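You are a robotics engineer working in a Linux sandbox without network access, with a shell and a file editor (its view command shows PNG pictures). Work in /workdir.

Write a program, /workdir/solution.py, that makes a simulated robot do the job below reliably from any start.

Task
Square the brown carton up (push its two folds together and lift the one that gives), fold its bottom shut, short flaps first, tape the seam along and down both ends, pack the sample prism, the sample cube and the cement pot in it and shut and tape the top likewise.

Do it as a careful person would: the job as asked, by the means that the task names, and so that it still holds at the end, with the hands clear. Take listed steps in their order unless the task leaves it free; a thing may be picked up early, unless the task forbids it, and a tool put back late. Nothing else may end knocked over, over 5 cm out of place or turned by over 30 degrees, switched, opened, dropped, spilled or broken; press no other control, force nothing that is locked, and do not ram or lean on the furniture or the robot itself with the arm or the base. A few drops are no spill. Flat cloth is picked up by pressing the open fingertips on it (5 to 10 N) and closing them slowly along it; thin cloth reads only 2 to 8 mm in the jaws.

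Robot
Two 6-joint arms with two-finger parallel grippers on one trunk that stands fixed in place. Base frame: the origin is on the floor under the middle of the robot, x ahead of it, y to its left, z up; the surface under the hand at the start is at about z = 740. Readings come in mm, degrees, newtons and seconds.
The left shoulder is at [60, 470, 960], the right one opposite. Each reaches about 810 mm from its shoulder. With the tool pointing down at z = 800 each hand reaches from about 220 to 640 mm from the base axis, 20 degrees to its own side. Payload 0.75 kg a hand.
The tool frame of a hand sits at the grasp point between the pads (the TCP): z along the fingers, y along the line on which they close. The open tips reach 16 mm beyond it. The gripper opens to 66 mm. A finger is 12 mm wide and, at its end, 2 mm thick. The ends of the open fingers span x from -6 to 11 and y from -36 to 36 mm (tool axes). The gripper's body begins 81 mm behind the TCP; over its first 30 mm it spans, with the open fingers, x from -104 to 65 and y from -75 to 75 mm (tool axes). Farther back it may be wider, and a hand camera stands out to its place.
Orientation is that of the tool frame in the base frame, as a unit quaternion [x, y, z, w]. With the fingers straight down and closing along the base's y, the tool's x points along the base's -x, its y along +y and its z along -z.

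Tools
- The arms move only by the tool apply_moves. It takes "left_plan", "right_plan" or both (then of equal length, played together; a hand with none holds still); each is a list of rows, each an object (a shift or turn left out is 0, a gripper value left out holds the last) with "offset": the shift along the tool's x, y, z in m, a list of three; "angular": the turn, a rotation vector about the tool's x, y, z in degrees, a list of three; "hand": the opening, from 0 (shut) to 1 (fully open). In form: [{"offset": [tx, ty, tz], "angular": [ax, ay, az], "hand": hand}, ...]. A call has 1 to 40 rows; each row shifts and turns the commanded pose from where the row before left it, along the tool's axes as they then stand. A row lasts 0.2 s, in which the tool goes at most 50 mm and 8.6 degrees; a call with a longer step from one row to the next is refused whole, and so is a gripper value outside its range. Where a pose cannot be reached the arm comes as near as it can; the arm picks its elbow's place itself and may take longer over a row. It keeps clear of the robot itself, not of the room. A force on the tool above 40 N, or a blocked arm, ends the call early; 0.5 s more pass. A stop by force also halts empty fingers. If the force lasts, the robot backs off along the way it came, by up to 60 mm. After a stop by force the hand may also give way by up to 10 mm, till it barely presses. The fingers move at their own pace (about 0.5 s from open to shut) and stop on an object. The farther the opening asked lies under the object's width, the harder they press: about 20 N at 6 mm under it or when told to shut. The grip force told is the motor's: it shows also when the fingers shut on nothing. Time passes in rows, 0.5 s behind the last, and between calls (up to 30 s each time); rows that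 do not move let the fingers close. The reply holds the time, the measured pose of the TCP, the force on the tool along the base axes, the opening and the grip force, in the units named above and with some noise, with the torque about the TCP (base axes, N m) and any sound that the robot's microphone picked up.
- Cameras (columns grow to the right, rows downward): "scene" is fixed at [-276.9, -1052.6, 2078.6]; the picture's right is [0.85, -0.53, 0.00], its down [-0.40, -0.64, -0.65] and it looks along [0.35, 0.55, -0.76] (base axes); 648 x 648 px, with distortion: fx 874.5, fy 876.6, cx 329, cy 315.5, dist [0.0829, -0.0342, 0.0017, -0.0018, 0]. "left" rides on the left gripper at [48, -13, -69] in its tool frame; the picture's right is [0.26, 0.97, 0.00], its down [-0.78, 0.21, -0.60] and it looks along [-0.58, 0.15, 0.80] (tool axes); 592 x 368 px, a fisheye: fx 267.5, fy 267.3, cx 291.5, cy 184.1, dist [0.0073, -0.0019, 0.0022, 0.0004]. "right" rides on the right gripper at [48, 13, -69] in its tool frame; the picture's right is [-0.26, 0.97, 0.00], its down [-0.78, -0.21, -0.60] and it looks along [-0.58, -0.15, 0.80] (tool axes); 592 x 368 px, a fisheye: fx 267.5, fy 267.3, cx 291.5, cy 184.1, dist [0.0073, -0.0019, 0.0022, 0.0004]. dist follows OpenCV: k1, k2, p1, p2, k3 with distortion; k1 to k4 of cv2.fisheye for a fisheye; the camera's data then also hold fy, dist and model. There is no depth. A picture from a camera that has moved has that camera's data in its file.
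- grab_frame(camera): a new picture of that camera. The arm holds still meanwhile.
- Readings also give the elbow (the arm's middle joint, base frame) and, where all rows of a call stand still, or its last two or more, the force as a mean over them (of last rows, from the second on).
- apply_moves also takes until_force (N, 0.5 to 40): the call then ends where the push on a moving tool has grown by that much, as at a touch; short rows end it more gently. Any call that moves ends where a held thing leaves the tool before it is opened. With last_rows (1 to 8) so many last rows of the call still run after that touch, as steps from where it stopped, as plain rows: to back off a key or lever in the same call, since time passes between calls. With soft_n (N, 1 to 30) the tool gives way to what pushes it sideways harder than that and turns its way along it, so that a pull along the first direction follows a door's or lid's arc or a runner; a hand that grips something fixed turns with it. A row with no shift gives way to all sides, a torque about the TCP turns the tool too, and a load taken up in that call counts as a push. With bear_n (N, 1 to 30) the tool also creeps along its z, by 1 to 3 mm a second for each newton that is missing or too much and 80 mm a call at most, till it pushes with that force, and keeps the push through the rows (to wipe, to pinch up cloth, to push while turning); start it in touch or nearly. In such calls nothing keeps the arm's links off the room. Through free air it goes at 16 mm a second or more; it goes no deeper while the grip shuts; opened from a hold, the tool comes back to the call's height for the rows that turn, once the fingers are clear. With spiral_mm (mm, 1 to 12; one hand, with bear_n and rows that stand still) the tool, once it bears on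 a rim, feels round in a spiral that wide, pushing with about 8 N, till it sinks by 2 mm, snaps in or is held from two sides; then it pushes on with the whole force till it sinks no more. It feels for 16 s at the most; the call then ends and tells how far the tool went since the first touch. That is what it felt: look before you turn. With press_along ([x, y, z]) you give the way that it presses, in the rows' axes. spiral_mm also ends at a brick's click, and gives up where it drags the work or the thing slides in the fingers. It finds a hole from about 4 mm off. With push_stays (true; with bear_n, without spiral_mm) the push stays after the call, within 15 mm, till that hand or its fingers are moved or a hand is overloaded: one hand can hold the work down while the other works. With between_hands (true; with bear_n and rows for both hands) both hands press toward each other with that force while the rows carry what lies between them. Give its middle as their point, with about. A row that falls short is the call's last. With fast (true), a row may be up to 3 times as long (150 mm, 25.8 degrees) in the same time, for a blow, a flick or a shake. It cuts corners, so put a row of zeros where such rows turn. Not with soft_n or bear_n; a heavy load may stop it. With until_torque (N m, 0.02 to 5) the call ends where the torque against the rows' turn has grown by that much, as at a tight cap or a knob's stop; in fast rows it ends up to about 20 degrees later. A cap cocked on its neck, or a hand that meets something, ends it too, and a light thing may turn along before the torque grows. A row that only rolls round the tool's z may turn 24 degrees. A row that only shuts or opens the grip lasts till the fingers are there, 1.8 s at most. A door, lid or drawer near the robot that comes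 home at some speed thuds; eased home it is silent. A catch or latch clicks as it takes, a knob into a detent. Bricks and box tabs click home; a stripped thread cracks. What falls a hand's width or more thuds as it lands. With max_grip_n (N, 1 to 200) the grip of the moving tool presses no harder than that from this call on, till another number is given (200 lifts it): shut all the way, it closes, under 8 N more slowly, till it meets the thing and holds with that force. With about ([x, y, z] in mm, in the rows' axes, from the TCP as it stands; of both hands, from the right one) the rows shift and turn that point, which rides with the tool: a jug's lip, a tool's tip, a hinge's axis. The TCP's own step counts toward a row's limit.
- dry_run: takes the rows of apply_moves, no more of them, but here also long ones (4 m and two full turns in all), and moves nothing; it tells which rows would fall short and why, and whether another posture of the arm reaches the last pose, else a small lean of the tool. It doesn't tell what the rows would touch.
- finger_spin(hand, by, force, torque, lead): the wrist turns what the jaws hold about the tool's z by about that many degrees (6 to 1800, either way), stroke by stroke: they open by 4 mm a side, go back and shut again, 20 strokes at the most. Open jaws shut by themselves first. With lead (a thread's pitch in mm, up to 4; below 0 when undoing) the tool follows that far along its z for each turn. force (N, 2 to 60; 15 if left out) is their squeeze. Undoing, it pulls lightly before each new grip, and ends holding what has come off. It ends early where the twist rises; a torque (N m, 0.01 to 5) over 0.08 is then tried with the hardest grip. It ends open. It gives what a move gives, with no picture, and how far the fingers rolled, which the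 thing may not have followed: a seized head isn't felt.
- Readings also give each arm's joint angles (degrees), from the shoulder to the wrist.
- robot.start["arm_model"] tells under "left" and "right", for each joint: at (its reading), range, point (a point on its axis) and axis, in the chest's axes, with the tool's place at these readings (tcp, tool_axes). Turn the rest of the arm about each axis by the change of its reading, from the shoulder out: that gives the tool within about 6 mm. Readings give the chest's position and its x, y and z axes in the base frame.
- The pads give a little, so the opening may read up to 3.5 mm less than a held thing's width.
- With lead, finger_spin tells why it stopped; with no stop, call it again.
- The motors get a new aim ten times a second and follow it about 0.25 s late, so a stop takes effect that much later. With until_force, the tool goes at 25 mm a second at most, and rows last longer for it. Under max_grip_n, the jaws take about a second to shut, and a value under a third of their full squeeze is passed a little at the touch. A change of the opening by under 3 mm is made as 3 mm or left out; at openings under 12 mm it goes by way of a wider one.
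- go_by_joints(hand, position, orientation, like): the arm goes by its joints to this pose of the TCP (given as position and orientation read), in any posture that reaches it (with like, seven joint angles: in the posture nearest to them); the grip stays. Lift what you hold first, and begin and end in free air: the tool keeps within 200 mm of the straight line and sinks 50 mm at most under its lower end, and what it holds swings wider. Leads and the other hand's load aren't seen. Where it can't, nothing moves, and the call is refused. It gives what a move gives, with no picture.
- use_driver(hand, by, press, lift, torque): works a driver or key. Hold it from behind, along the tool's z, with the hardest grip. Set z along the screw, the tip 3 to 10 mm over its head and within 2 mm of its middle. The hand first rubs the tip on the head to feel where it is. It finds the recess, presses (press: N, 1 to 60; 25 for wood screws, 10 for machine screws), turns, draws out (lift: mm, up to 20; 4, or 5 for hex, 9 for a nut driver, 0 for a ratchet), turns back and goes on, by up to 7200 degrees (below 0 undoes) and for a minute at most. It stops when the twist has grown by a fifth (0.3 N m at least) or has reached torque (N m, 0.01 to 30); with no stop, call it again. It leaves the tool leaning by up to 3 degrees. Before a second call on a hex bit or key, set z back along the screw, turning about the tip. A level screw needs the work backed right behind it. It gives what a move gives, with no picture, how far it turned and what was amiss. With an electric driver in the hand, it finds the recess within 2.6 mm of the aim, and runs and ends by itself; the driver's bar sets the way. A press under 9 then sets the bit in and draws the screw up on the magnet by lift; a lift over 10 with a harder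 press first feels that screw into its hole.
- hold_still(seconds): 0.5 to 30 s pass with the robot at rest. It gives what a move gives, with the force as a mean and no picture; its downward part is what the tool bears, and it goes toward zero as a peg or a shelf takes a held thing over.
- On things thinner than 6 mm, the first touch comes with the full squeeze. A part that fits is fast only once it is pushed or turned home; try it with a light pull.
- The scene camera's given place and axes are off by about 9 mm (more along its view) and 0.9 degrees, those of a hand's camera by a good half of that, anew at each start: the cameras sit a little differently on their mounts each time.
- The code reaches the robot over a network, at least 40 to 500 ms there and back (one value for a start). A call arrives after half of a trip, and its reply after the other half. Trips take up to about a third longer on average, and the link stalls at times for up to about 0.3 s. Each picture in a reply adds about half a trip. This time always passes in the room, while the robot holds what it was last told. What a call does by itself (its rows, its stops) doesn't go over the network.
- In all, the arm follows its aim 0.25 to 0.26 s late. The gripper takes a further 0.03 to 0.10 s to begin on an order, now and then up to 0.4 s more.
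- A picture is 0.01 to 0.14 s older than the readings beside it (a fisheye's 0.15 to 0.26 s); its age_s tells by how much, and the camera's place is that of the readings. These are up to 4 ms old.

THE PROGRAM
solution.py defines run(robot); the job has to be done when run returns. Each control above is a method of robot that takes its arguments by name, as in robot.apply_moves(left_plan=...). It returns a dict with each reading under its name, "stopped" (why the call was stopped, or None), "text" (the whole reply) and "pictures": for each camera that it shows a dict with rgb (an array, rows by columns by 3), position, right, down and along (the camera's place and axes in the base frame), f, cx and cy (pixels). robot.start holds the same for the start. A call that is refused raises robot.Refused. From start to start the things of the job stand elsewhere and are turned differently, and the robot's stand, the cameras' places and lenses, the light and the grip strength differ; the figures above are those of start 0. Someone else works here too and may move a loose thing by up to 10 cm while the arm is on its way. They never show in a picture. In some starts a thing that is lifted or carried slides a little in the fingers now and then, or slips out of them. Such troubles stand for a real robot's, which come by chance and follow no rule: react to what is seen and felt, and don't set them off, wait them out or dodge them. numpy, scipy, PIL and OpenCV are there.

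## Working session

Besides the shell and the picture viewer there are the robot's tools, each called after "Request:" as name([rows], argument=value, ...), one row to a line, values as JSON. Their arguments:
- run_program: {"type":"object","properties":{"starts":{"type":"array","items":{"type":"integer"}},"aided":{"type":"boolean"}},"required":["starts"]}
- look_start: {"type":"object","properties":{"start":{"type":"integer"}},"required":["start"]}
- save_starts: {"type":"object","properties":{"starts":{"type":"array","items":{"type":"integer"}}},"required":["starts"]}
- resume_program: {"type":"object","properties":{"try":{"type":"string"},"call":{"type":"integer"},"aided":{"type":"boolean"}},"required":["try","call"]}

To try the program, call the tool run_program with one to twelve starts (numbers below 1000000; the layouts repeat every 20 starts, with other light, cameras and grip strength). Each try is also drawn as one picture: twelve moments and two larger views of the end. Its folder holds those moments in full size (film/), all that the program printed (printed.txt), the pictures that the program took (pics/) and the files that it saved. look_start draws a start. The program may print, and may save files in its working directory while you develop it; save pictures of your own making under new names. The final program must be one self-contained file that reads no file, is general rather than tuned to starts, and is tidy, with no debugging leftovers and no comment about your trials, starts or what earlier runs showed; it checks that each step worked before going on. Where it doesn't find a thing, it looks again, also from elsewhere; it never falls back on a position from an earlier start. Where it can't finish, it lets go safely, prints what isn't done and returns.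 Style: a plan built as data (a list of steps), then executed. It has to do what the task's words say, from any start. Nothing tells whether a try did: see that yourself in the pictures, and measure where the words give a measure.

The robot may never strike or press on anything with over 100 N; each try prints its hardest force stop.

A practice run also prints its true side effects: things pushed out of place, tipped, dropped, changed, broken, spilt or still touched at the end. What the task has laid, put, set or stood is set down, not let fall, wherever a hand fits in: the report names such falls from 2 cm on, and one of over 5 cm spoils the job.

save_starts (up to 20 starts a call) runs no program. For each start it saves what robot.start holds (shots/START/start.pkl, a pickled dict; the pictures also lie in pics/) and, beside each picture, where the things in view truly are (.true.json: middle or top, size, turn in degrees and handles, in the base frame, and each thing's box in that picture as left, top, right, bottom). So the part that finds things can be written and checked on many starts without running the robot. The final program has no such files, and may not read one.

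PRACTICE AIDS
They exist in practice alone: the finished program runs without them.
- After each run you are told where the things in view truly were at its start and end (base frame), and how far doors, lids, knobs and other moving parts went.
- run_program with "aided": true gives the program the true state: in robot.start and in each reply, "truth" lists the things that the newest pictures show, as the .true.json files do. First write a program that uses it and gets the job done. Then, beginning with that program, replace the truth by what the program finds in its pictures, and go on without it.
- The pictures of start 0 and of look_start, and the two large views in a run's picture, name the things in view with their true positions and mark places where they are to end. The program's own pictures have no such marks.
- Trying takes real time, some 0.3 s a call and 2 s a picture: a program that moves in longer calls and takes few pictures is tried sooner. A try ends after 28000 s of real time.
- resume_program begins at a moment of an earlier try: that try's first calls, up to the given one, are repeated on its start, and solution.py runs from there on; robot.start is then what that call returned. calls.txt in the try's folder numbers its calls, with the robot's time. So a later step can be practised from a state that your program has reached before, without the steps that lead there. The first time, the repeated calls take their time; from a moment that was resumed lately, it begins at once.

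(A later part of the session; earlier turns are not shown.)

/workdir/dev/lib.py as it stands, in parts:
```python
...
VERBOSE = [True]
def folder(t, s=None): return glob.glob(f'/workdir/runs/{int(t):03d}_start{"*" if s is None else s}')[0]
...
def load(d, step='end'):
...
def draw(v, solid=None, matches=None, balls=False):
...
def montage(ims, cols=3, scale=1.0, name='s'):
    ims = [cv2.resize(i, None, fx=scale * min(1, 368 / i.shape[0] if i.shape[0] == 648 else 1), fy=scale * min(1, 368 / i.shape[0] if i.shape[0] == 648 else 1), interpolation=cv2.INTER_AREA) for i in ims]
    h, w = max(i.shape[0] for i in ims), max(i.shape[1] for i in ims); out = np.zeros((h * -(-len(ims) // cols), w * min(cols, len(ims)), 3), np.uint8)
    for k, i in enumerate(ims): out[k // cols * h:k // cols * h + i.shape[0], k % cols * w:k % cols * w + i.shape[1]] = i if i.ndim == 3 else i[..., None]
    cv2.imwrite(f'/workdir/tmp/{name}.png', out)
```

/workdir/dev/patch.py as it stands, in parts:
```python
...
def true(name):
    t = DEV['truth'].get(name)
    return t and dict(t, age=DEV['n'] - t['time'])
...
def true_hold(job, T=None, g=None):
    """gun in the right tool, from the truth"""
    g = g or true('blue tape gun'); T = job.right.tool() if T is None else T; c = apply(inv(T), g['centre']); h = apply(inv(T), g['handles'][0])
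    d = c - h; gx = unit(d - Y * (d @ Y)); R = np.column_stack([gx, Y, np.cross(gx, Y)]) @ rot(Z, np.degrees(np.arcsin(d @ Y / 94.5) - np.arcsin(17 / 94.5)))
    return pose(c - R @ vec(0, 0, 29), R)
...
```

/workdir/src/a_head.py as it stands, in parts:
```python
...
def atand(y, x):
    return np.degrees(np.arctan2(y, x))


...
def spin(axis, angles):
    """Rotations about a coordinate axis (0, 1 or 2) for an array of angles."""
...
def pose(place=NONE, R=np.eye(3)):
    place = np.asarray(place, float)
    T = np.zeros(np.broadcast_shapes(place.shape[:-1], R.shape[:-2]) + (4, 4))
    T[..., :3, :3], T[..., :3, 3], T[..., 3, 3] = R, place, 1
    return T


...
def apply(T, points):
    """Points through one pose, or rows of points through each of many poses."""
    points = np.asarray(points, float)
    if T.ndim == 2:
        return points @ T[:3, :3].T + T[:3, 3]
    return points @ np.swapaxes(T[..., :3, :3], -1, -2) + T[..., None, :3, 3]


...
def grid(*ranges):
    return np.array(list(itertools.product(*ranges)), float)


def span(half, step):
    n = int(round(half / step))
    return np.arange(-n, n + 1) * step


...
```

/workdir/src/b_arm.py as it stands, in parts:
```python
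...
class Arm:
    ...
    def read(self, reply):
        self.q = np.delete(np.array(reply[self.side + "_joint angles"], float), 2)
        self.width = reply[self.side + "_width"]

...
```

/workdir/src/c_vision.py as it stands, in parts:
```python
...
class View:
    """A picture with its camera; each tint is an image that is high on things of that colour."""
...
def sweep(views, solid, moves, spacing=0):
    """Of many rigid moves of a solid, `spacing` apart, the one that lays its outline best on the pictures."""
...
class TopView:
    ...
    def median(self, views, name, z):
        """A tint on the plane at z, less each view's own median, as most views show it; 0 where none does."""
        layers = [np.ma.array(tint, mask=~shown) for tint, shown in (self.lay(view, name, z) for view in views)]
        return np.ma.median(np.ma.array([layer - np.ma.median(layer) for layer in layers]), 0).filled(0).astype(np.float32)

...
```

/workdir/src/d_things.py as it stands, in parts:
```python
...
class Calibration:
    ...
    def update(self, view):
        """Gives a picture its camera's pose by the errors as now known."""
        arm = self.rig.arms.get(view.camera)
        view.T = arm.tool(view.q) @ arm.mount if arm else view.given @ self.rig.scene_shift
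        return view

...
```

```bash
cd /workdir; sed -n '/===== take gun again/,/===== gun back/p' runs/083_start8/log.txt | grep "hold pivot\|gun width\|seen" | sed 's/  */ /g' | cut -c1-220 | head -12;  grep -h -A1 "gun width" runs/083_start*/log.txt runs/079_start[16]/log.txt | grep "hold pivot" | sed 's/  */ /g' | cut -c1-200
```

```text
[1022] seen blue tape gun [ 449.2 -616.54] 8.39 (185, 0.9) | true cent [449.0, -612.0, 769.0] yaw 8.0 tilt 0
[1030] gun width 22.0
[1036] hold pivot 21.5 inplane -3.6 twist 0.3 grip [-74.12 -18.7 31.52] roller [ 80.4 -46.76 209.62] (41, 0.31) w 21.7 | true pivot 20.8 inplane 0.6 twist 0.0 grip [-77.15 -20.26 28.62] roller [ 77.4 -29.59 217.05] 0
[1041] hold pivot 23.0 inplane -3.9 twist 0.8 grip [-69.4 -18.7 33.39] roller [ 84.96 -47.55 202.37] (83, 0.41) w 21.7 | true pivot 20.9 inplane 0.1 twist 0.0 grip [-79.79 -18.81 33.37] roller [ 82.94 -32.66 217.51] 0
[1044] hold pivot 23.0 inplane -3.9 twist 0.8 grip [-69.4 -18.7 33.39] roller [ 84.96 -47.55 202.37] (25, 0.34) w 21.7 | true pivot 20.8 inplane -0.4 twist 0.0 grip [-79.02 -19.1 34.49] roller [ 83.26 -34.5 216.23] 0
[1047] hold pivot 23.0 inplane -3.9 twist 0.8 grip [-69.4 -18.7 33.39] roller [ 84.96 -47.55 202.37] (25, 0.32) w 21.7 | true pivot 21.5 inplane -0.2 twist 0.0 grip [-77.51 -19.54 33.74] roller [ 84.44 -33.28 214.25] 0
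[1050] hold pivot 23.0 inplane -3.9 twist 0.8 grip [-69.4 -18.7 33.39] roller [ 84.96 -47.55 202.37] (24, 0.32) w 21.7 | true pivot 20.8 inplane 0.2 twist 0.0 grip [-78.05 -19.9 33.76] roller [ 82.28 -31.45 215.92] 0
[1053] hold pivot 23.0 inplane -3.9 twist 0.8 grip [-69.4 -18.7 33.39] roller [ 84.96 -47.55 202.37] (25, 0.34) w 21.7 | true pivot 20.6 inplane 0.3 twist 0.0 grip [-78.07 -19.5 34.21] roller [ 82.22 -31.33 216.06] 0
[1056] hold pivot 23.0 inplane -3.9 twist 0.8 grip [-69.4 -18.7 33.39] roller [ 84.96 -47.55 202.37] (26, 0.33) w 21.7 | true pivot 20.9 inplane 2.6 twist 0.0 grip [-79.21 -19.5 34. ] roller [ 83.88 -22.64 217.77] 0
[1059] hold pivot 23.2 inplane 7.0 twist 0.8 grip [-69.4 -18.7 33.39] roller [ 87.52 -7.36 206.97] (34, 0.44) w 22.6 | true pivot 21.5 inplane 6.7 twist 0.0 grip [-79.74 -19.21 32.92] roller [ 85.36 -6.84 218.91] 0
[1065] hold pivot 23.2 inplane 7.4 twist 0.8 grip [-69.4 -18.7 33.39] roller [ 87.56 -6.14 207. ] (35, 0.45) w 22.9 | true pivot 21.5 inplane 6.9 twist 0.0 grip [-79.7 -19.24 33.62] roller [ 86.17 -6.06 218.56] 0
[1068] hold pivot 23.2 inplane 7.3 twist 0.8 grip [-69.4 -18.7 33.39] roller [ 87.55 -6.43 206.99] (32, 0.4) w 22.9 | true pivot 21.1 inplane 6.4 twist 0.0 grip [-80.15 -19.48 33.01] roller [ 84.39 -7.77 219.65] 0
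[584] hold pivot 24.7 inplane -0.1 twist -1.5 grip [-74.54 -16.34 31.6 ] roller [ 93.41 -36.16 207.11] (270, 0.76) w 21.6 | true pivot 21.7 inplane 0.2 twist 0.0 grip [-76.05 -13.32 37.79] roller [ 88
[979] hold pivot 25.8 inplane 0.2 twist -0.8 grip [-76.71 -16.49 29.1 ] roller [ 95.4 -34.87 208.78] (274, 0.73) w 21.6 | true pivot 23.5 inplane -0.2 twist 0.0 grip [-78.1 -13.63 34.72] roller [ 92.6
[445] hold pivot 21.5 inplane -0.0 twist -0.9 grip [-83.35 -16.31 26.49] roller [ 80.42 -35.86 222.21] (70, 0.76) w 21.7 | true pivot 20.6 inplane 0.0 twist 0.0 grip [-83.28 -16.78 27.11] roller [ 77.
[968] hold pivot 21.4 inplane -0.2 twist -0.2 grip [-81.32 -16.22 26.36] roller [ 78.72 -36.41 220.6 ] (73, 0.76) w 21.7 | true pivot 21.1 inplane 0.2 twist 0.0 grip [-79.86 -16.17 26.54] roller [ 77.
[404] hold pivot 23.8 inplane -0.4 twist -0.7 grip [-81.81 -16.86 25.52] roller [ 87.13 -36.93 217.66] (116, 0.64) w 21.8 | true pivot 23.3 inplane 0.2 twist 0.0 grip [-81.67 -15.2 30.65] roller [ 89.
[593] hold pivot 23.9 inplane -0.6 twist -1.0 grip [-84.21 -16.94 24.93] roller [ 88.07 -37.56 219.76] (118, 0.63) w 21.8 | true pivot 23.4 inplane 0.1 twist 0.0 grip [-84.72 -15.73 30.22] roller [ 91
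[981] hold pivot 24.3 inplane -0.6 twist -0.8 grip [-82.72 -16.92 24.11] roller [ 88.1 -37.48 218.18] (122, 0.65) w 21.8 | true pivot 24.2 inplane 0.2 twist 0.0 grip [-83.09 -15.66 28.75] roller [ 91.
[653] hold pivot 24.2 inplane -0.1 twist -0.5 grip [-85.28 -15.78 25.47] roller [ 89.88 -36.74 220.5 ] (81, 0.57) w 21.7 | true pivot 23.9 inplane 0.5 twist 0.0 grip [-85.37 -20.46 24.32] roller [ 87.
[1036] hold pivot 21.5 inplane -3.6 twist 0.3 grip [-74.12 -18.7 31.52] roller [ 80.4 -46.76 209.62] (41, 0.31) w 21.7 | true pivot 20.8 inplane 0.6 twist 0.0 grip [-77.15 -20.26 28.62] roller [ 77.4 
[375] hold pivot 20.2 inplane -0.5 twist -0.5 grip [-78.73 -17.42 29.96] roller [ 77.12 -36.44 218.17] (128, 0.63) w 21.7 | true pivot 19.1 inplane -0.4 twist 0.0 grip [-78.79 -12.74 26.64] roller [ 6
[775] hold pivot 22.3 inplane -0.3 twist 0.1 grip [-82.95 -17.32 27.9 ] roller [ 83.91 -35.81 220.26] (110, 0.62) w 21.7 | true pivot 21.3 inplane -0.4 twist 0.0 grip [-82.33 -13.13 24.99] roller [ 77
[363] hold pivot 22.8 inplane 0.5 twist -1.7 grip [-83.59 -15.8 28.98] roller [ 88.09 -34.11 219.79] (123, 0.61) w 21.8 | true pivot 22.3 inplane -0.2 twist 0.0 grip [-82.38 -18.45 28.37] roller [ 84.
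[737] hold pivot 21.6 inplane -1.1 twist -3.3 grip [-82.94 -16.36 30.13] roller [ 85.33 -40.08 219.06] (93, 0.48) w 21.8 | true pivot 21.1 inplane 0.3 twist 0.0 grip [-82.53 -18.36 30.27] roller [ 81.
```

```bash
cd /workdir; python3 - <<'EOF'
exec(open('dev/lib.py').read())
job, views = load(folder(83,8),'tape top')
vs=[v for v in views if 1030<v.n<=1036]
print([(v.n,v.camera) for v in vs])
job2,_=load(folder(83,8),'tape bottom')
ims=[]
for v in vs:
    if v.camera=='right': v.hiding=np.zeros((0,4))
    ims.append(draw(v,GUN.at(v.tools['right']@job.seat)))
vs=[v for v in views if 648<v.n<=653]
for v in vs:
    if v.camera=='right': v.hiding=np.zeros((0,4))
    ims.append(draw(v,GUN.at(v.tools['right']@job2.seat)))
montage(ims,cols=2)
EOF
```

```text
[(1035, 'right'), (1036, 'scene')]
```

View /workdir/tmp/s.png

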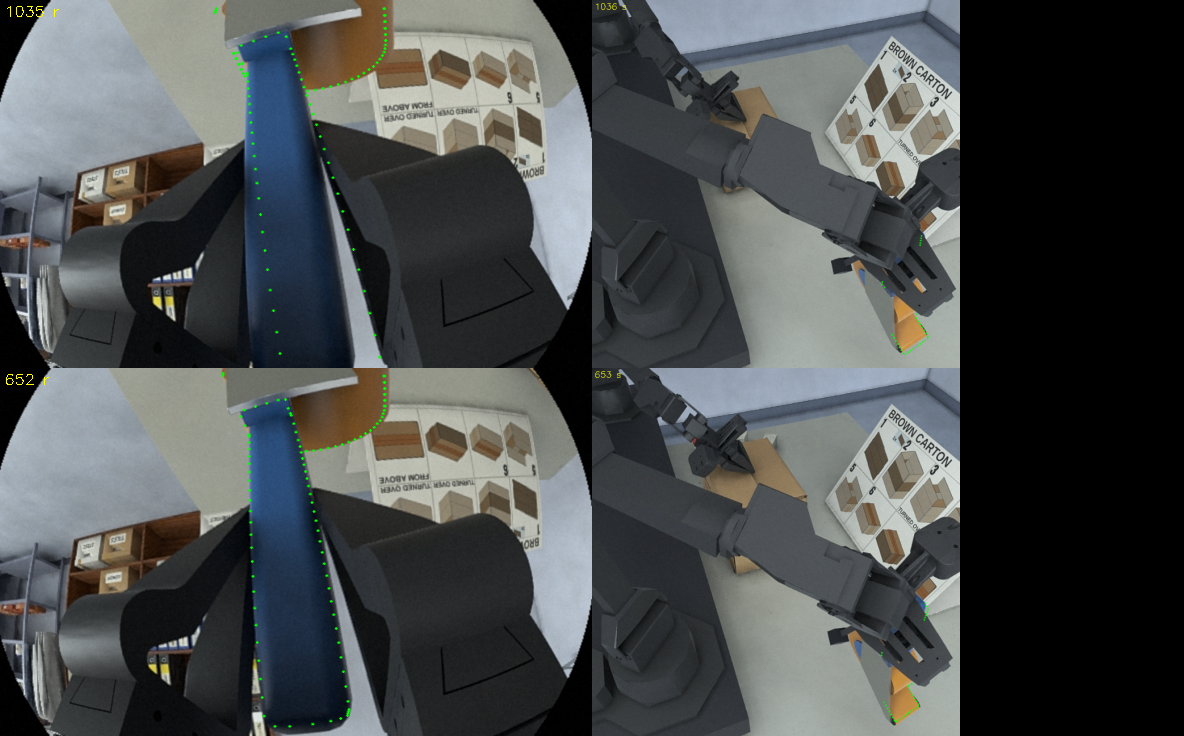

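```bash
cd /workdir; cat > dev/gun_eval.py <<'EOF'
exec(open('/workdir/dev/lib.py').read()); VERBOSE[0]=False
import sys, time
def getviews(d):
    D = pickle.load(open(d + '/dev.pkl', 'rb'))
    files = sorted(glob.glob(d + '/pics/*.png'), key=lambda f: int(os.path.basename(f).split('_')[0])); files = files[len(files) - len(D['views']):]
    for e,f in zip(D['views'],files):
        if e['step'].startswith(('take gun','tape')):
            v = View.__new__(View); vars(v).update(e); v.tints = {}; v.file=f; yield v
def pix(v): v.rgb = cv2.imread(v.file)[:, :, ::-1].copy(); v.tints={}; return v
NOMINAL = pose(PINCH_POINT, spin(1, 23) @ np.column_stack([Z, -Y, X])) 
def episodes(d):
    ep=[]; vs=list(getviews(d))
    for i,v in enumerate(vs):
        t=v.truth.get('blue tape gun')
        if v.camera!='right' or not t: continue
        if t['centre'][2]<800:
            if ep: yield ep
            ep=[]; continue
        v.true=true_hold(None,v.tools['right'],t); v.scene=vs[i+1] if i+1<len(vs) and vs[i+1].camera=='scene' and vs[i+1].n==v.n+1 else None
        if apply(inv(v.true),PINCH_POINT)[0]>-120 and abs(apply(inv(v.true),PINCH_POINT)[1]+17)<15: ep.append(v)
    if ep: yield ep
if __name__=='__main__':
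    job,_=load(folder(83,8),'tape bottom'); print(job.seat)
EOF
python3 dev/gun_eval.py
```

```text
[[ 0.41 -0.01 -0.91 60.03]
 [-0.    1.   -0.01 15.85]
 [ 0.91  0.01  0.41 79.46]
 [ 0.    0.    0.    1.  ]]
```

```bash
cd /workdir; cat > /tmp/g.py <<'EOF'
exec(open('/workdir/dev/gun_eval.py').read().split("if __name__")[0])
SEAT = vec(22.5, 0, 0, -80, 28, 0)
def gun_hold(seat):
    pivot, rock, side, along, across, twist = np.moveaxis(seat, -1, 0)
    R = spin(1, pivot - 90) @ spin(2, rock) @ spin(0, twist)
    return pose(PINCH_POINT + side[..., None] * Y, R) @ pose(-np.stack([along, np.full_like(along, HANDLE[1]), across], -1))
def fit_seat(views, tool, seat, spans, sigma):
    views[0].hiding=np.zeros((0,4))
    seats = seat + grid(*spans)
    holds = tool @ gun_hold(seats); guess = tool @ gun_hold(seat); moves = holds @ inv(guess)
    best = sweep(views, GUN.at(guess), moves, 1.5)
    seat = seats[np.argmin(np.abs(moves-best).sum((1,2)))]
    found = fit(views, lambda x: GUN.at(tool @ gun_hold(seat + x)), sigma, step=5, slack=SLACK)
    return seat + found.x, found
SLACK=float(sys.argv[1])
for d in sorted(glob.glob('runs/083_start[18]*')+glob.glob('runs/079_start[16]')):
    if d.endswith('12'): continue
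    for ep in episodes(d):
        out=[]; seat=None; t0=time.time()
        for v in ep:
            tool=v.tools['right']; tp=atand(v.true[0,0],v.true[2,0]); tr=np.degrees(np.arcsin(v.true[1,0]))
            if v.scene is not None and len(out)<2:
                seat,f=fit_seat([pix(v),pix(v.scene)],tool,SEAT,(span(12,2),span(6,1),span(4,1),span(12,4),(0,),(0,)),(4,4,2,4,3,1)); base=seat; first=f
            elif seat is not None:
                s,f=fit_seat([pix(v)],tool,seat*(1,0,0,0,0,0)+base*(0,0,1,1,1,1),(span(6,1),span(9,1),(0,),(0,),(0,),(0,)),(3,4,.5,.5,.5,.3)); seat=s
            else: continue
            e=apply(gun_hold(seat),ROLLER)-apply(v.true,ROLLER)
            out.append((seat[0]-tp,seat[1]-tr,f.share,f.count,*e)); v.rgb=None; v.tints={}
        o=np.array(out)
        if len(o)>3: print(os.path.basename(d),len(o),'base',np.round(base,1),round(first.share,2),'piv',np.round([o[1,0],np.median(o[2:,0]),o[2:,0].std(),np.abs(o[2:,0]-o[1,0]).max()],1),'rock',np.round([np.median(o[:,1]),np.abs(o[:,1]).max()],1),'share',np.round(np.percentile(o[:,2],[0,50]),2),int(o[:,3].min()),round((time.time()-t0)/len(o),2))
EOF
python3 /tmp/g.py 0 & python3 /tmp/g.py 0.5 > /tmp/o2; wait; echo; cat /tmp/o2
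```

```text
079_start1 38 base [ 20.2  -0.3   0.5 -78.2  30.3  -0.3] 0.73 piv [1.1 1.4 1.4 4.7] rock [-0.4  2.6] share [0.46 0.75] 41 0.31
079_start1 38 base [ 22.5  -1.7   0.6 -89.7  28.8   0.5] 0.7 piv [0.4 1.5 0.6 2.6] rock [-0.2  1. ] share [0.31 0.74] 31 0.4
079_start6 37 base [ 23.1  -0.2  -1.4 -85.3  25.8   2.3] 0.58 piv [0.9 6.  1.1 7. ] rock [1.1 2.6] share [0.36 0.6 ] 32 0.38
079_start6 37 base [ 22.3  -0.   -1.4 -83.9  27.3   2.3] 0.59 piv [1.1 2.9 0.8 3.8] rock [0.6 1.8] share [0.51 0.79] 49 0.32
083_start10 37 base [ 22.2  -0.   -0.9 -78.6  28.9   0.1] 0.67 piv [0.6 1.1 1.  3.1] rock [0.2 1.6] share [0.53 0.86] 48 0.41
083_start10 38 base [ 23.4  -0.3  -0.8 -80.9  27.    0.2] 0.73 piv [0.  1.7 1.  4.4] rock [-0.1  1.6] share [0.51 0.83] 48 0.4
083_start13 38 base [ 21.1  -0.1  -0.8 -83.4  26.   -0.2] 0.68 piv [0.9 2.5 1.3 5.5] rock [-0.4  2.3] share [0.33 0.67] 29 0.41
083_start13 38 base [ 21.8  -0.8  -0.5 -83.5  26.   -0.4] 0.66 piv [0.5 1.1 1.2 4. ] rock [-0.3  2. ] share [0.41 0.75] 37 0.43
083_start14 37 base [ 24.1  -0.4  -0.  -81.6  25.7   0.8] 0.7 piv [0.6 1.2 0.7 2.6] rock [-0.6  1.2] share [0.47 0.81] 42 0.46
083_start14 37 base [ 24.3  -0.4  -0.1 -84.3  24.7   0.6] 0.69 piv [1.1 1.2 0.8 2.3] rock [-0.4  1. ] share [0.52 0.81] 48 0.47
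083_start14 37 base [ 24.6  -0.6   0.1 -82.5  24.8   1.7] 0.66 piv [0.3 1.2 0.7 2.7] rock [-0.4  1.3] share [0.46 0.74] 44 0.32
083_start8 37 base [ 26.2   0.5  -1.  -83.1  25.3   0.4] 0.62 piv [2.  2.2 1.  3. ] rock [0.1 2.1] share [0.42 0.74] 37 0.39
083_start8 38 base [ 22.8   0.1  -0.8 -75.9  31.2   1.7] 0.59 piv [1.9 2.2 1.8 3.7] rock [-0.1  7. ] share [0.16 0.57] 13 0.4

079_start1 38 base [ 20.2  -0.3   0.5 -78.2  30.3  -0.3] 0.73 piv [1.1 1.4 1.4 4.7] rock [-0.4  2.6] share [0.46 0.75] 41 0.31
079_start1 38 base [ 22.5  -1.7   0.6 -89.7  28.8   0.5] 0.7 piv [0.4 1.5 0.6 2.6] rock [-0.2  1. ] share [0.31 0.74] 31 0.39
079_start6 37 base [ 23.1  -0.2  -1.4 -85.3  25.8   2.3] 0.58 piv [0.9 6.  1.1 7. ] rock [1.1 2.6] share [0.36 0.6 ] 32 0.39
079_start6 37 base [ 22.3  -0.   -1.4 -83.9  27.3   2.3] 0.59 piv [1.1 2.9 0.8 3.8] rock [0.6 1.8] share [0.51 0.79] 49 0.28
083_start10 37 base [ 22.2  -0.   -0.9 -78.6  28.9   0.1] 0.67 piv [0.6 1.1 1.  3.1] rock [0.2 1.6] share [0.53 0.86] 48 0.43
083_start10 38 base [ 23.4  -0.3  -0.8 -80.9  27.    0.2] 0.73 piv [0.  1.7 1.  4.4] rock [-0.1  1.6] share [0.51 0.83] 48 0.41
083_start13 38 base [ 21.1  -0.1  -0.8 -83.4  26.   -0.2] 0.68 piv [0.9 2.5 1.3 5.5] rock [-0.4  2.3] share [0.33 0.67] 29 0.4
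083_start13 38 base [ 21.8  -0.8  -0.5 -83.5  26.   -0.4] 0.66 piv [0.5 1.1 1.2 4. ] rock [-0.3  2. ] share [0.41 0.75] 37 0.39
083_start14 37 base [ 24.1  -0.4  -0.  -81.6  25.7   0.8] 0.7 piv [0.6 1.2 0.7 2.6] rock [-0.6  1.2] share [0.47 0.81] 42 0.48
083_start14 37 base [ 24.3  -0.4  -0.1 -84.3  24.7   0.6] 0.69 piv [1.1 1.2 0.8 2.3] rock [-0.4  1. ] share [0.52 0.81] 48 0.49
083_start14 37 base [ 24.6  -0.6   0.1 -82.5  24.8   1.7] 0.66 piv [0.3 1.2 0.7 2.7] rock [-0.4  1.3] share [0.46 0.74] 44 0.37
083_start8 37 base [ 26.2   0.5  -1.  -83.1  25.3   0.4] 0.62 piv [2.  2.2 1.  3. ] rock [0.1 2.1] share [0.42 0.74] 37 0.38
083_start8 38 base [ 22.8   0.1  -0.8 -75.9  31.2   1.7] 0.59 piv [1.9 2.2 1.8 3.7] rock [-0.1  7. ] share [0.16 0.57] 13 0.36
```

```bash
cd /workdir && wc -l src/* && cat src/z_plan.py src/e_job.py
```

```text
   156 src/a_head.py
   431 src/b_arm.py
   289 src/c_vision.py
   268 src/d_things.py
   181 src/e_job.py
   250 src/f_goods.py
   379 src/g_carton.py
   220 src/h_tape.py
    95 src/z_plan.py
  2269 total
# ---------------------------------------------------------------------------------------- plan

# After trouble in a step the robot regroups and goes on from `back` steps earlier; a step that finds its work done passes.
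Step = namedtuple("Step", "name action arguments back", defaults=((), 0))
PLAN = [
    Step("calibrate", calibrate),
    Step("survey", survey),
    Step("make room", make_room),
    Step("open", open_carton),
    Step("square", square_up, back=1),
    Step("stand", stand_bottom_up, back=2),
    Step("shut bottom", shut_bottom),
    Step("take gun", take_gun, back=1),
    Step("tape bottom", tape_seam, back=2),
    Step("gun back", put_gun_back),
    Step("check bottom", check_tape, back=4),
    Step("turn upright", turn_upright),
    Step("pack prism", pack, (PRISM,)),
    Step("pack cube", pack, (CUBE,)),
    Step("pack pot", pack, (POT,)),
    Step("shut top", shut_top),
    Step("take gun again", take_gun, back=1),
    Step("tape top", tape_seam, back=2),
    Step("gun back again", put_gun_back),
    Step("check top", check_tape, back=4),
    Step("hands clear", Job.go_home),
]
TRIES = 4


def withdraw(job, side):
    """Draws a hand back from whatever it is at, and up."""
    arm = job.arms[side]
    if side not in job.holds and arm.width > 5:
        job.grip(side, 1)
    for _ in range(3):
        back = -45 * arm.goal[:3, 2]
        for steps in ((back, 60 * Z), (back,), (50 * Z,)) if job.clearance(side, arm.aim) < 20 else ():
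            with suppress(Trouble):
                job.shift(side, *steps, speed=12)
                break


def let_go(job):
    """Sets down what the hands still hold and takes them out of the way, but for one that holds the seam."""
    job.call("hold_still", seconds=2)
    for side in [side for side in job.holds if job.arms[side].width < 10]:
        job.forget_hold(side)
    if job.pressing and abs(apply(inv(job.carton.frame), job.left.tip)[2] - TOP) > 9:
        job.pressing = False
        job.relax("left")
    free = SIDES[job.pressing:]
    for side in free:
        withdraw(job, side)
    if "left" in job.holds:
        good, hold = job.holds["left"]
        put_down(job, free_spot(job, good, job.left.goal @ hold, [(2, working_room(job))]))
    if "right" in job.holds:
        lay_gun_down(job)
    job.go_home(*free)


def regroup(job):
    """Frees the hands after trouble, and finds again what may have moved."""
    let_go(job)
    if job.gun_home is None:
        return
    if not job.pressing:
        find_carton(job)
        lost = [good for good in GOODS if good.name not in job.places and good.name not in job.packed]
        if lost:
            job.find_goods(lost)


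def run(robot):
    job, troubles, number, upset = Job(robot), Counter(), 0, False
    while number < len(PLAN) and max(troubles.values(), default=0) < TRIES:
        step = PLAN[number]
        if skip_step(job, number, step): number += 1; continue  #dev
        try:
            if upset:
                regroup(job)
                upset = False
            step.action(job, *step.arguments)
            number += 1
        except Trouble as trouble:
            log('TROUBLE', trouble)  #dev
            print(f"{step.name}: {trouble}")
            troubles[step.name] += 1
            number, upset = number - step.back * (not upset), True
    if number < len(PLAN):
        job.pressing = False
        with suppress(Trouble):
            let_go(job)
        print("not done:", "; ".join(step.name for step in PLAN[number:]))
# ------------------------------------------------------------------------------ what is known

GOODS_PLANE = TopView((190, 760), (-200, 440), 3)
# Where the cameras look for the goods and for the gun, and from above where.
GOODS_OUTLOOKS = (((320, 20), (300, 50)), ((310, 230), (290, 240)), ((530, 240), (480, 260)),
                  ((560, 50), (470, 120)), ((430, 140), (390, 170)))
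GUN_OUTLOOKS = (((450, -560), (400, -500)), ((450, -620), (400, -700)))


class Job(Rig):
    """The rig with what is known of the things."""

    def __init__(self, robot):
        super().__init__(robot)
        self.left, self.right = self.arms.values()
        self.unknown = {}                               # regions in which things may stand unseen
        self.edges = None                               # the table's least x and greatest y
        self.carton = None
        self.places = {}                                # of the goods on the table
        self.packed = {}                                # of the goods in the carton, in its base's frame
        self.gun = self.gun_home = None                 # where the gun lies, and where it lay at first
        self.holds = {}                                 # of held things, in the tool frame
        self.seat = None                                # the held gun's pose there when it bears no load
        self.turning = None                             # the other stance that the carton may have while it is turned
        self.pressing = False                           # whether the left hand holds the long flaps shut

    def obstacles(self):
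        boxes = {**super().obstacles(), **self.unknown}
        boxes.update({good.name: good.solid.bounds(self.places[good.name]) for good in GOODS if good.name in self.places})
        if self.carton:
            boxes["carton"] = self.carton.bounds
        if self.gun is not None:
            boxes["gun"] = GUN.bounds(self.gun)
        return boxes

    def forget_hold(self, side):
        arm = self.arms[side]
        arm.load, arm.contact, arm.cargo = (0.0, NONE), FINGERTIP, np.zeros((0, 4))
        del self.holds[side]

    def spot(self, stance):
        """The base pose at which both arms can work on the carton in a stance."""
        x = np.clip(self.edges[0] + 85, 332, 345)
        if stance == "lying":
            gun, half = GUN.bounds(self.gun_home)
            return level(x, np.clip(gun[1, 3] + np.abs(gun[1, :3]) @ half + 355, -140, -70), TABLE, -90)
        return level(x, -130, TABLE, -90) if stance == "bottom up" else level(x - 3, -80, TABLE, -90)

    def tour(self, side, outlooks, attempt):
        """Pictures of the table from above; each further attempt looks from other places."""
        aside = 70 * min(attempt, 1) * heading(100 + 130 * attempt)
        views = [self.look("scene")]
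        for target, wish in outlooks:
            try:
                views.append(self.look_at(side, vec(*target, TABLE), vec(*wish, 1065) + aside))
            except Trouble:
                continue
        return views

    def find_goods(self, goods):
        for good in goods:
            self.places.pop(good.name, None)
        self.unknown["low"] = (pose((500, 0, TABLE)), vec(500, 900, 60))
        for attempt in range(3):
            views = self.tour("left", GOODS_OUTLOOKS, attempt)
            self.edges = self.edges or find_table_edges(views)
            for good in goods:
                others = [(other, self.places[other.name]) for other in GOODS if other.name in self.places]
                if good.name not in self.places and (place := find_good(views, good, GOODS_PLANE, others)) is not None:
                    self.places[good.name] = place
                    truth_place(good.name, place)  #dev
            missing = [good.name for good in goods if good.name not in self.places]
            if not missing:
                del self.unknown["low"]
                return
        raise Trouble(f"the {' and the '.join(missing)} cannot be found")

    def find_gun(self):
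        for attempt in range(3):
            place = find_gun(self.tour("right", GUN_OUTLOOKS, attempt))
            if place is not None:
                self.gun = place
                truth_place('blue tape gun', place)  #dev
                return
        raise Trouble("the tape gun cannot be found")

    def measure_carton(self, *hands, guesses=None):
        """Measures the carton with the scene camera and the cameras of hands, as they stand; gives the pictures."""
        views = [self.look(camera) for camera in ("scene",) + hands]
        best, share = None, 0.58
        for reach, guess in itertools.product((18, 130), guesses or [self.carton]):
            carton, found = guess.fitted(views, reach)
            truth_carton(carton, found, reach, hands)  #dev
            expected = 0.1 * (not guesses and gap(carton.frame, guess.frame)[0] < 8)
            if found.share + expected > share and found.count > 25:
                best, share = carton, found.share + expected + 0.02
            if share > 0.8:
                break
        if best is None:
            raise Trouble("the carton is not to be seen as expected")
        self.carton = best
        return views

    def look_round_carton(self, sides=SIDES, guesses=None):
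        """Measures the carton from well above its ends."""
        centre = (guesses or [self.carton])[0].frame[:3, 3]
        for attempt in range(2):
            for side in sides:
                self.face(side, centre, centre + (60 * attempt, -(230 - 70 * attempt) * SIGN[side], 300))
            try:
                return self.measure_carton(*sides, guesses=guesses)
            except Trouble:
                if attempt:
                    raise

    def approach(self, poses, opening=0, wrist_up=False):
        """Takes hands to poses(carton), and measures the carton from there until it stays as expected."""
        for _ in range(3):
            before, targets = self.carton.frame, poses(self.carton)
            for side, T in targets.items():
                if opening is not None and abs(self.arms[side].width / 66 - opening) > 0.1:
                    self.grip(side, opening)
                self.travel(side, T, wrist_up)
            try:
                self.measure_carton(*targets)
            except Trouble:
                self.look_round_carton(tuple(targets))
                continue
            distance, angle = gap(before, self.carton.frame)
            if distance < 15 and angle < 6:
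                return
        raise Trouble("the carton does not stay in its place")


def calibrate(job):
    """Finds the flat carton, and by many looks at it the errors of arms and cameras."""
    job.unknown["beyond"] = (pose((650, 0, 870)), vec(200, 900, 140))
    for side, arm in job.arms.items():
        job.swing(side, np.maximum(arm.q - (0, 12, 0, 0, 0, 0), LIMITS[:, 0] + 5))
    job.go_home()
    views = [job.look("scene")]
    for side in SIDES:
        views.append(job.look_at(side, vec(380, -180 - 60 * SIGN[side], TABLE), vec(300, -180 - 150 * SIGN[side], 1180)))
        job.go_home(side)
    sheet = find_sheet(views[:1] * 2 + views)
    far = apply(sheet, grid((-120, 290), (142,), (0,)))[:, 0].max()
    job.unknown = {"beyond": (pose((far + 300, -250, 870)), vec(300, 350, 140)), "low": (pose((500, 0, TABLE)), vec(500, 900, 60))}
    calibration = Calibration(job, sheet)
    for view in views:
        calibration.add(calibration.update(view))
    for side in SIDES:
        sights = 0
        for q in itertools.islice(calibration.postures(side), 18):
            try:
                job.travel(side, q)
            except Trouble:
                continue
            sights += calibration.add(job.look(side))
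            if sights == 10:
                break
        job.go_home(side)
        if sights < 6:
            raise Trouble(f"the {side} camera has too few sights of the carton")
    calibration.add(job.look("scene"))
    agreement = calibration.agreement()  #dev
    kept = calibration.weed()
    log('agreement', agreement.min(), agreement.mean(), len(agreement), 'errors', job.left.errors, job.right.errors, calibration.x[36:])  #dev
    if not (kept[0] and kept[-1] and kept.mean() > 0.85):
        raise Trouble("the sights of the carton disagree")
    job.carton = Carton(calibration.sheet)
    truth_carton(job.carton)  #dev


def survey(job):
    job.find_goods(GOODS)
    job.go_home("left")
    job.find_gun()
    job.gun_home = job.gun
    job.go_home("right")
```

```bash
cd /workdir && cat src/h_tape.py
```

```text
# ---------------------------------------------------------------------------------------- tape

GUN_GRIP, GUN_WEIGHT = vec(-76, -17, 39), 4.0
PINCH_POINT = vec(2, 0, 12)                             # about which the gun swings in a light grip, in the tool frame


def hold_gun(job, hold):
    job.holds["right"] = ("tape gun", hold)
    job.right.load, job.right.contact = (GUN_WEIGHT, apply(hold, GUN_CENTRE)), apply(hold, ROLLER)
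    job.right.cargo = np.column_stack([apply(hold, GUN_BALLS[:, :3]), GUN_BALLS[:, 3]])


def fit_held_gun(job, views, swing, sigma):
    """How the gun sits in the hand by some pictures, the hand's own first; and the fit."""
    views[0].hiding = np.zeros((0, 4))
    tool = job.right.tool()
    grip, guess = apply(tool, PINCH_POINT), tool @ job.seat
    moves = np.array([turned(turned(np.eye(4), tool[:3, 1], pivot, grip), guess[:3, 2], rock, grip)
                      for pivot, rock in grid(span(swing, 2), span(12, 1.5))])
    guess = sweep(views, GUN.at(guess), moves, 3) @ guess
    about = pose(grip, guess[:3, :3])
    found = fit(views, lambda x: GUN.at(about @ small(x) @ inv(about) @ guess), sigma, step=5)
    return inv(tool) @ about @ small(found.x) @ inv(about) @ guess, found


def measure_gun(job):
    """Measures how the gun sits in the hand."""
    hold, found = fit_held_gun(job, [job.look("right"), job.look("scene", cargo=False)], 16, (4, 1, 3, 1, 4, 4))
    if found.share < 0.3 or found.count < 20:
        truth_gun(job, found)  #dev
        raise Trouble("the tape gun is not seen in the hand")
    job.seat = hold
    hold_gun(job, hold)
    truth_gun(job, found)  #dev


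def follow_gun(job):
    """Measures how far the gun has rocked between the fingers, as it does under load."""
    hold, found = fit_held_gun(job, [job.look("right")], 0, (1, 1.5, 0.5, 3, 2, 6))
    if job.right.width < 12:
        raise Trouble("the tape gun has left the hand")
    if found.share > 0.35 and found.count > 20:
        hold_gun(job, turned(job.seat, job.seat[:3, 2], rotvec(inv(job.seat) @ hold)[2], PINCH_POINT))
    truth_gun(job, found)  #dev


def take_gun(job):
    """Lifts the gun in a light grip, so that it swings down, leans the hand and grips hard."""
    def grasp():
        return pointing(apply(job.gun, GUN_GRIP), job.gun[:3, 0], 90, at=PAD_POINT)

    if job.gun is None:
        job.find_gun()
    job.grip("right", 1)
    for _ in range(4):
        job.travel("right", shifted(grasp(), 110 * Z))
        place, found = fit_on_table([job.look("scene"), job.look("right")], GUN, job.gun, 14)
        truth_place('blue tape gun', place, found)  #dev
        if found.share > 0.5:
            job.gun, moved = place, gap(job.gun, place)[0]
            if moved < 10:
                break
        else:
            job.find_gun()
    else:
        raise Trouble("the tape gun does not stay in its place")
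    T = grasp()
    trim = job.settle("right", shifted(T, 28 * Z))
    job.settle("right", shifted(T, trim))
    job.grip("right", 0, 12)
    width = job.grip("right", 0, 12)
    log('  gun width', width)  #dev
    if abs(width - 19) > 5:
        raise Trouble("the hand has missed the tape gun")
    lying, toward = inv(job.right.tool()) @ job.gun, job.gun[:3, 0]
    job.gun = None
    job.seat = turned(lying, Y, 113, PINCH_POINT)
    hold_gun(job, job.seat)
    top = apply(T, PINCH_POINT) + 275 * Z
    job.move(speed=10, right=pointing(top, toward, 90, at=PINCH_POINT))
    job.move(turn=3, rest=3, right=pointing(top, toward, 57, at=PINCH_POINT))
    job.grip("right", 0)
    measure_gun(job)


# The roller's way: its place along the seam and above the carton's middle, the gun's pitch, and the
# push along the seam and down. On the end walls it aims deep, as the gun gives way in the fingers.
TO_START = ((-156, 70, -68, 0, 0), (-156, 40, -78, 0, 0), (-156, 15, -86, 0, 0))
ONTO_START = ((-136, 15, -86, 0, 0), (-120, 15, -86, 5, 0), (-112, 15, -86, 9, 0), (-108, 20, -86, 10, 0))
UP_START = ((-122, 30, -82, 4, 0), (-122, 45, -76, 4, 0), (-124, 60, -70, 3, -1), (-124, 71, -65, 2, -2), (-116, 73, -62, 3, 0),
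            (-102, 69, -62, 3, 5))
FIRST_STRETCH = ((-85, 67, -62, 2, 9), (-70, 67, -64, 1, 11))
ALONG_SEAM = ((-40, 66, -62, 0, 11), (0, 66, -60, 0, 10), (40, 66, -58, 0, 9), (75, 67, -52, 0, 7))
DOWN_END = ((100, 70, -45, 0, 4), (112, 70, -38, 0, 4), (124, 69, -35, 0, 3), (132, 67, -35, 0, 2), (139, 62, -35, 0, 1),
            (141, 54, -35, 0, 0), (137, 52, -35, -3, 0), (133, 52, -35, -5, 0), (131, 52, -35, -6, 0), (131, 44, -35, -6, 0),
            (131, 32, -35, -6, 0), (131, 18, -35, -6, 0), (131, 4, -35, -6, 0))
CUT = ((134, 4, -42, -3, 0), (134, 4, -50, -3, 0), (134, 4, -57, -3, 0), (170, 0, -50, 0, 0), (300, 12, -50, 0, 0))


def roller_at(job, along, height, pitch, forward=0, down=0, aside=0):
    """The right hand's pose and push for the roller at a place over the carton; less steep if out of reach."""
    frame = job.carton.frame

    def hand(less):
        R = frame[:3, :3] @ spin(1, 180 + pitch + less) @ spin(0, -90)
        return pose(apply(frame, (along, aside, height)) - R @ ROLLER, R) @ inv(job.holds["right"][1])

    return job.right.within_reach(hand), forward * job.carton.along - down * Z


def roll(job, waypoints, speed=5):
    """Leads the roller through waypoints; tells whether tape was heard to run off."""
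    job.heard.clear()
    for waypoint in waypoints:
        job.move(speed=speed, turn=2, rest=2, right=roller_at(job, *waypoint))
        follow_gun(job)
        truth_roller(job, waypoint)  #dev
    return "rip" in job.heard


def press_beside_seam(job):
    """Moves the left fingertips out of the gun's way, to keep the carton from sliding."""
    beside = FOLD_NEAR._replace(offset=-20, radius=24)
    T, job.pressing = job.left.goal, False
    job.move(speed=8, left=[(T, -3 * Z), shifted(T, 14 * Z - 10 * job.carton.frame[:3, 1]),
                            on_flap(job, "left", beside, 90, above=16)[0], on_flap(job, "left", beside, 90, 14)])


def tape_seam(job):
    """Lays one strip up the left wall, along the seam and down the right wall, and cuts it."""
    near = shifted(job.right.goal, (job.carton.frame[0, 3] + 20 - job.right.tip[0]) * X + 50 * Z)
    job.move(speed=20, turn=4, right=[near] + [roller_at(job, along, 100, pitch, aside=aside) for along, pitch, aside in
                                               ((250, -65, 60), (60, -55, 80), (-150, -60, 60))])
    job.move(speed=5, left=(job.left.goal, job.left.push - 2.5 * Z))
    measure_gun(job)
    roll(job, TO_START, 8)
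    if not (roll(job, ONTO_START[:2], 4) or roll(job, ONTO_START[2:3], 4) or roll(job, ONTO_START[3:], 4)):
        raise Trouble("the tape does not take on the carton's end")
    job.measure_carton("left")
    roll(job, UP_START + FIRST_STRETCH)
    press_beside_seam(job)
    job.measure_carton("left")
    roll(job, ALONG_SEAM)
    roll(job, DOWN_END, 4)
    roll(job, CUT, 6)
    if "snap" not in job.heard:
        raise Trouble("the tape has not been cut")
    job.move(speed=8, left=[(job.left.goal, -2 * Z), shifted(job.left.goal, 25 * Z), shifted(job.left.goal, 90 * Z)])


def tape_seen(carton, view, end):
    """How far tape runs down an end wall, and how far to the side it lies there and on the top by that end."""
    def strip(points):
        """The place of the most orange 40 mm in a row of points across the seam, and by how much it stands out."""
        tint = view.sample("brown", view.project(apply(carton.frame, points)))
        means = np.convolve(tint, np.ones(20) / 20, "valid")
        return points[np.argmax(means) + 10, 1], means.max() - np.percentile(tint, 25)

    across = span(66, 2)
    wall = [strip(grid((end * (HALF_LONG + BOARD),), across, (TOP - depth,))) for depth in range(8, 80, 4)]
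    top = [strip(grid((end * along,), across, (TOP,))) for along in range(0, 120, 20)]
    log('  tape', end, 'wall', *[f'{n:.0f}/{c * 100:.0f}' for n, c in wall], 'top', *[f'{n:.0f}/{c * 100:.0f}' for n, c in top])  #dev


def check_tape(job):
    for side, end in SIGN.items():
        job.grip(side, 1)
        job.face(side, apply(job.carton.frame, (90 * end, 0, TOP)), apply(job.carton.frame, (290 * end, 0, TOP + 130)))
    views = job.measure_carton(*SIDES)
    if any(job.carton.shows_raised(views, flap, job.gun) for flap in (NEAR, FAR)):
        raise Trouble("the tape does not hold the flaps")
    for view, end in zip(views[1:], SIGN.values()):
        tape_seen(job.carton, view, end)


def lay_gun_down(job):
    """Stands the gun on its roller end at its first place and lets it swing flat in a light grip."""
    home, hold = job.gun_home, job.holds["right"][1]
    foot, grip = ROLLER * (1, 1, 0), apply(inv(hold), PINCH_POINT)

    def gun(pitch):
        return home @ pose(foot) @ pose(NONE, spin(1, pitch)) @ pose(-foot - 12 * sind(pitch) * X)

    def hand(pitch, dip):
        return pointing(apply(gun(pitch), grip), home[:3, 0], dip, at=PINCH_POINT)

    along = apply(inv(job.carton.frame), job.right.tip)[0]
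    if along < 240:
        job.move(speed=15, turn=3, right=[roller_at(job, stop, 110, -60, aside=70) for stop in np.linspace(along, 280, 3)])
    upright, dip = gun(72) @ inv(hold), 72 - atand(hold[0, 0], hold[2, 0])
    level_with = shifted(upright, (job.right.goal[0, 3] - upright[0, 3]) * X + 60 * Z)
    job.move(speed=20, turn=4, right=[level_with, shifted(upright, 45 * Z)])
    job.move(speed=6, rest=2, right=upright)
    job.right.load = (GUN_WEIGHT / 2, PINCH_POINT)
    job.grip("right", 0, 12)
    job.move(speed=7, turn=3, right=[hand(72 * (1 - t), dip + (90 - dip) * min(1, 1.3 * t)) for t in np.linspace(0.15, 1, 8)])
    job.forget_hold("right")
    job.gun = home
    job.move(rest=2, right=job.right.goal)
    job.grip("right", 1)
    job.shift("right", 120 * Z, speed=15)


def put_gun_back(job):
    """Lays the gun down, and anew if it does not lie as it did at first."""
    for _ in range(3):
        if "right" in job.holds:
            lay_gun_down(job)
            place, found = fit_on_table([job.look("scene"), job.look("right")], GUN, job.gun, 28)
            truth_place('blue tape gun', place, found)  #dev
            job.gun = place if found.share > 0.5 else None
        if job.gun is None:
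            job.find_gun()
        distance, angle = gap(job.gun, job.gun_home)
        if distance < 38 and angle < 20:
            return
        take_gun(job)
    raise Trouble("the tape gun does not come to lie in its place")
```

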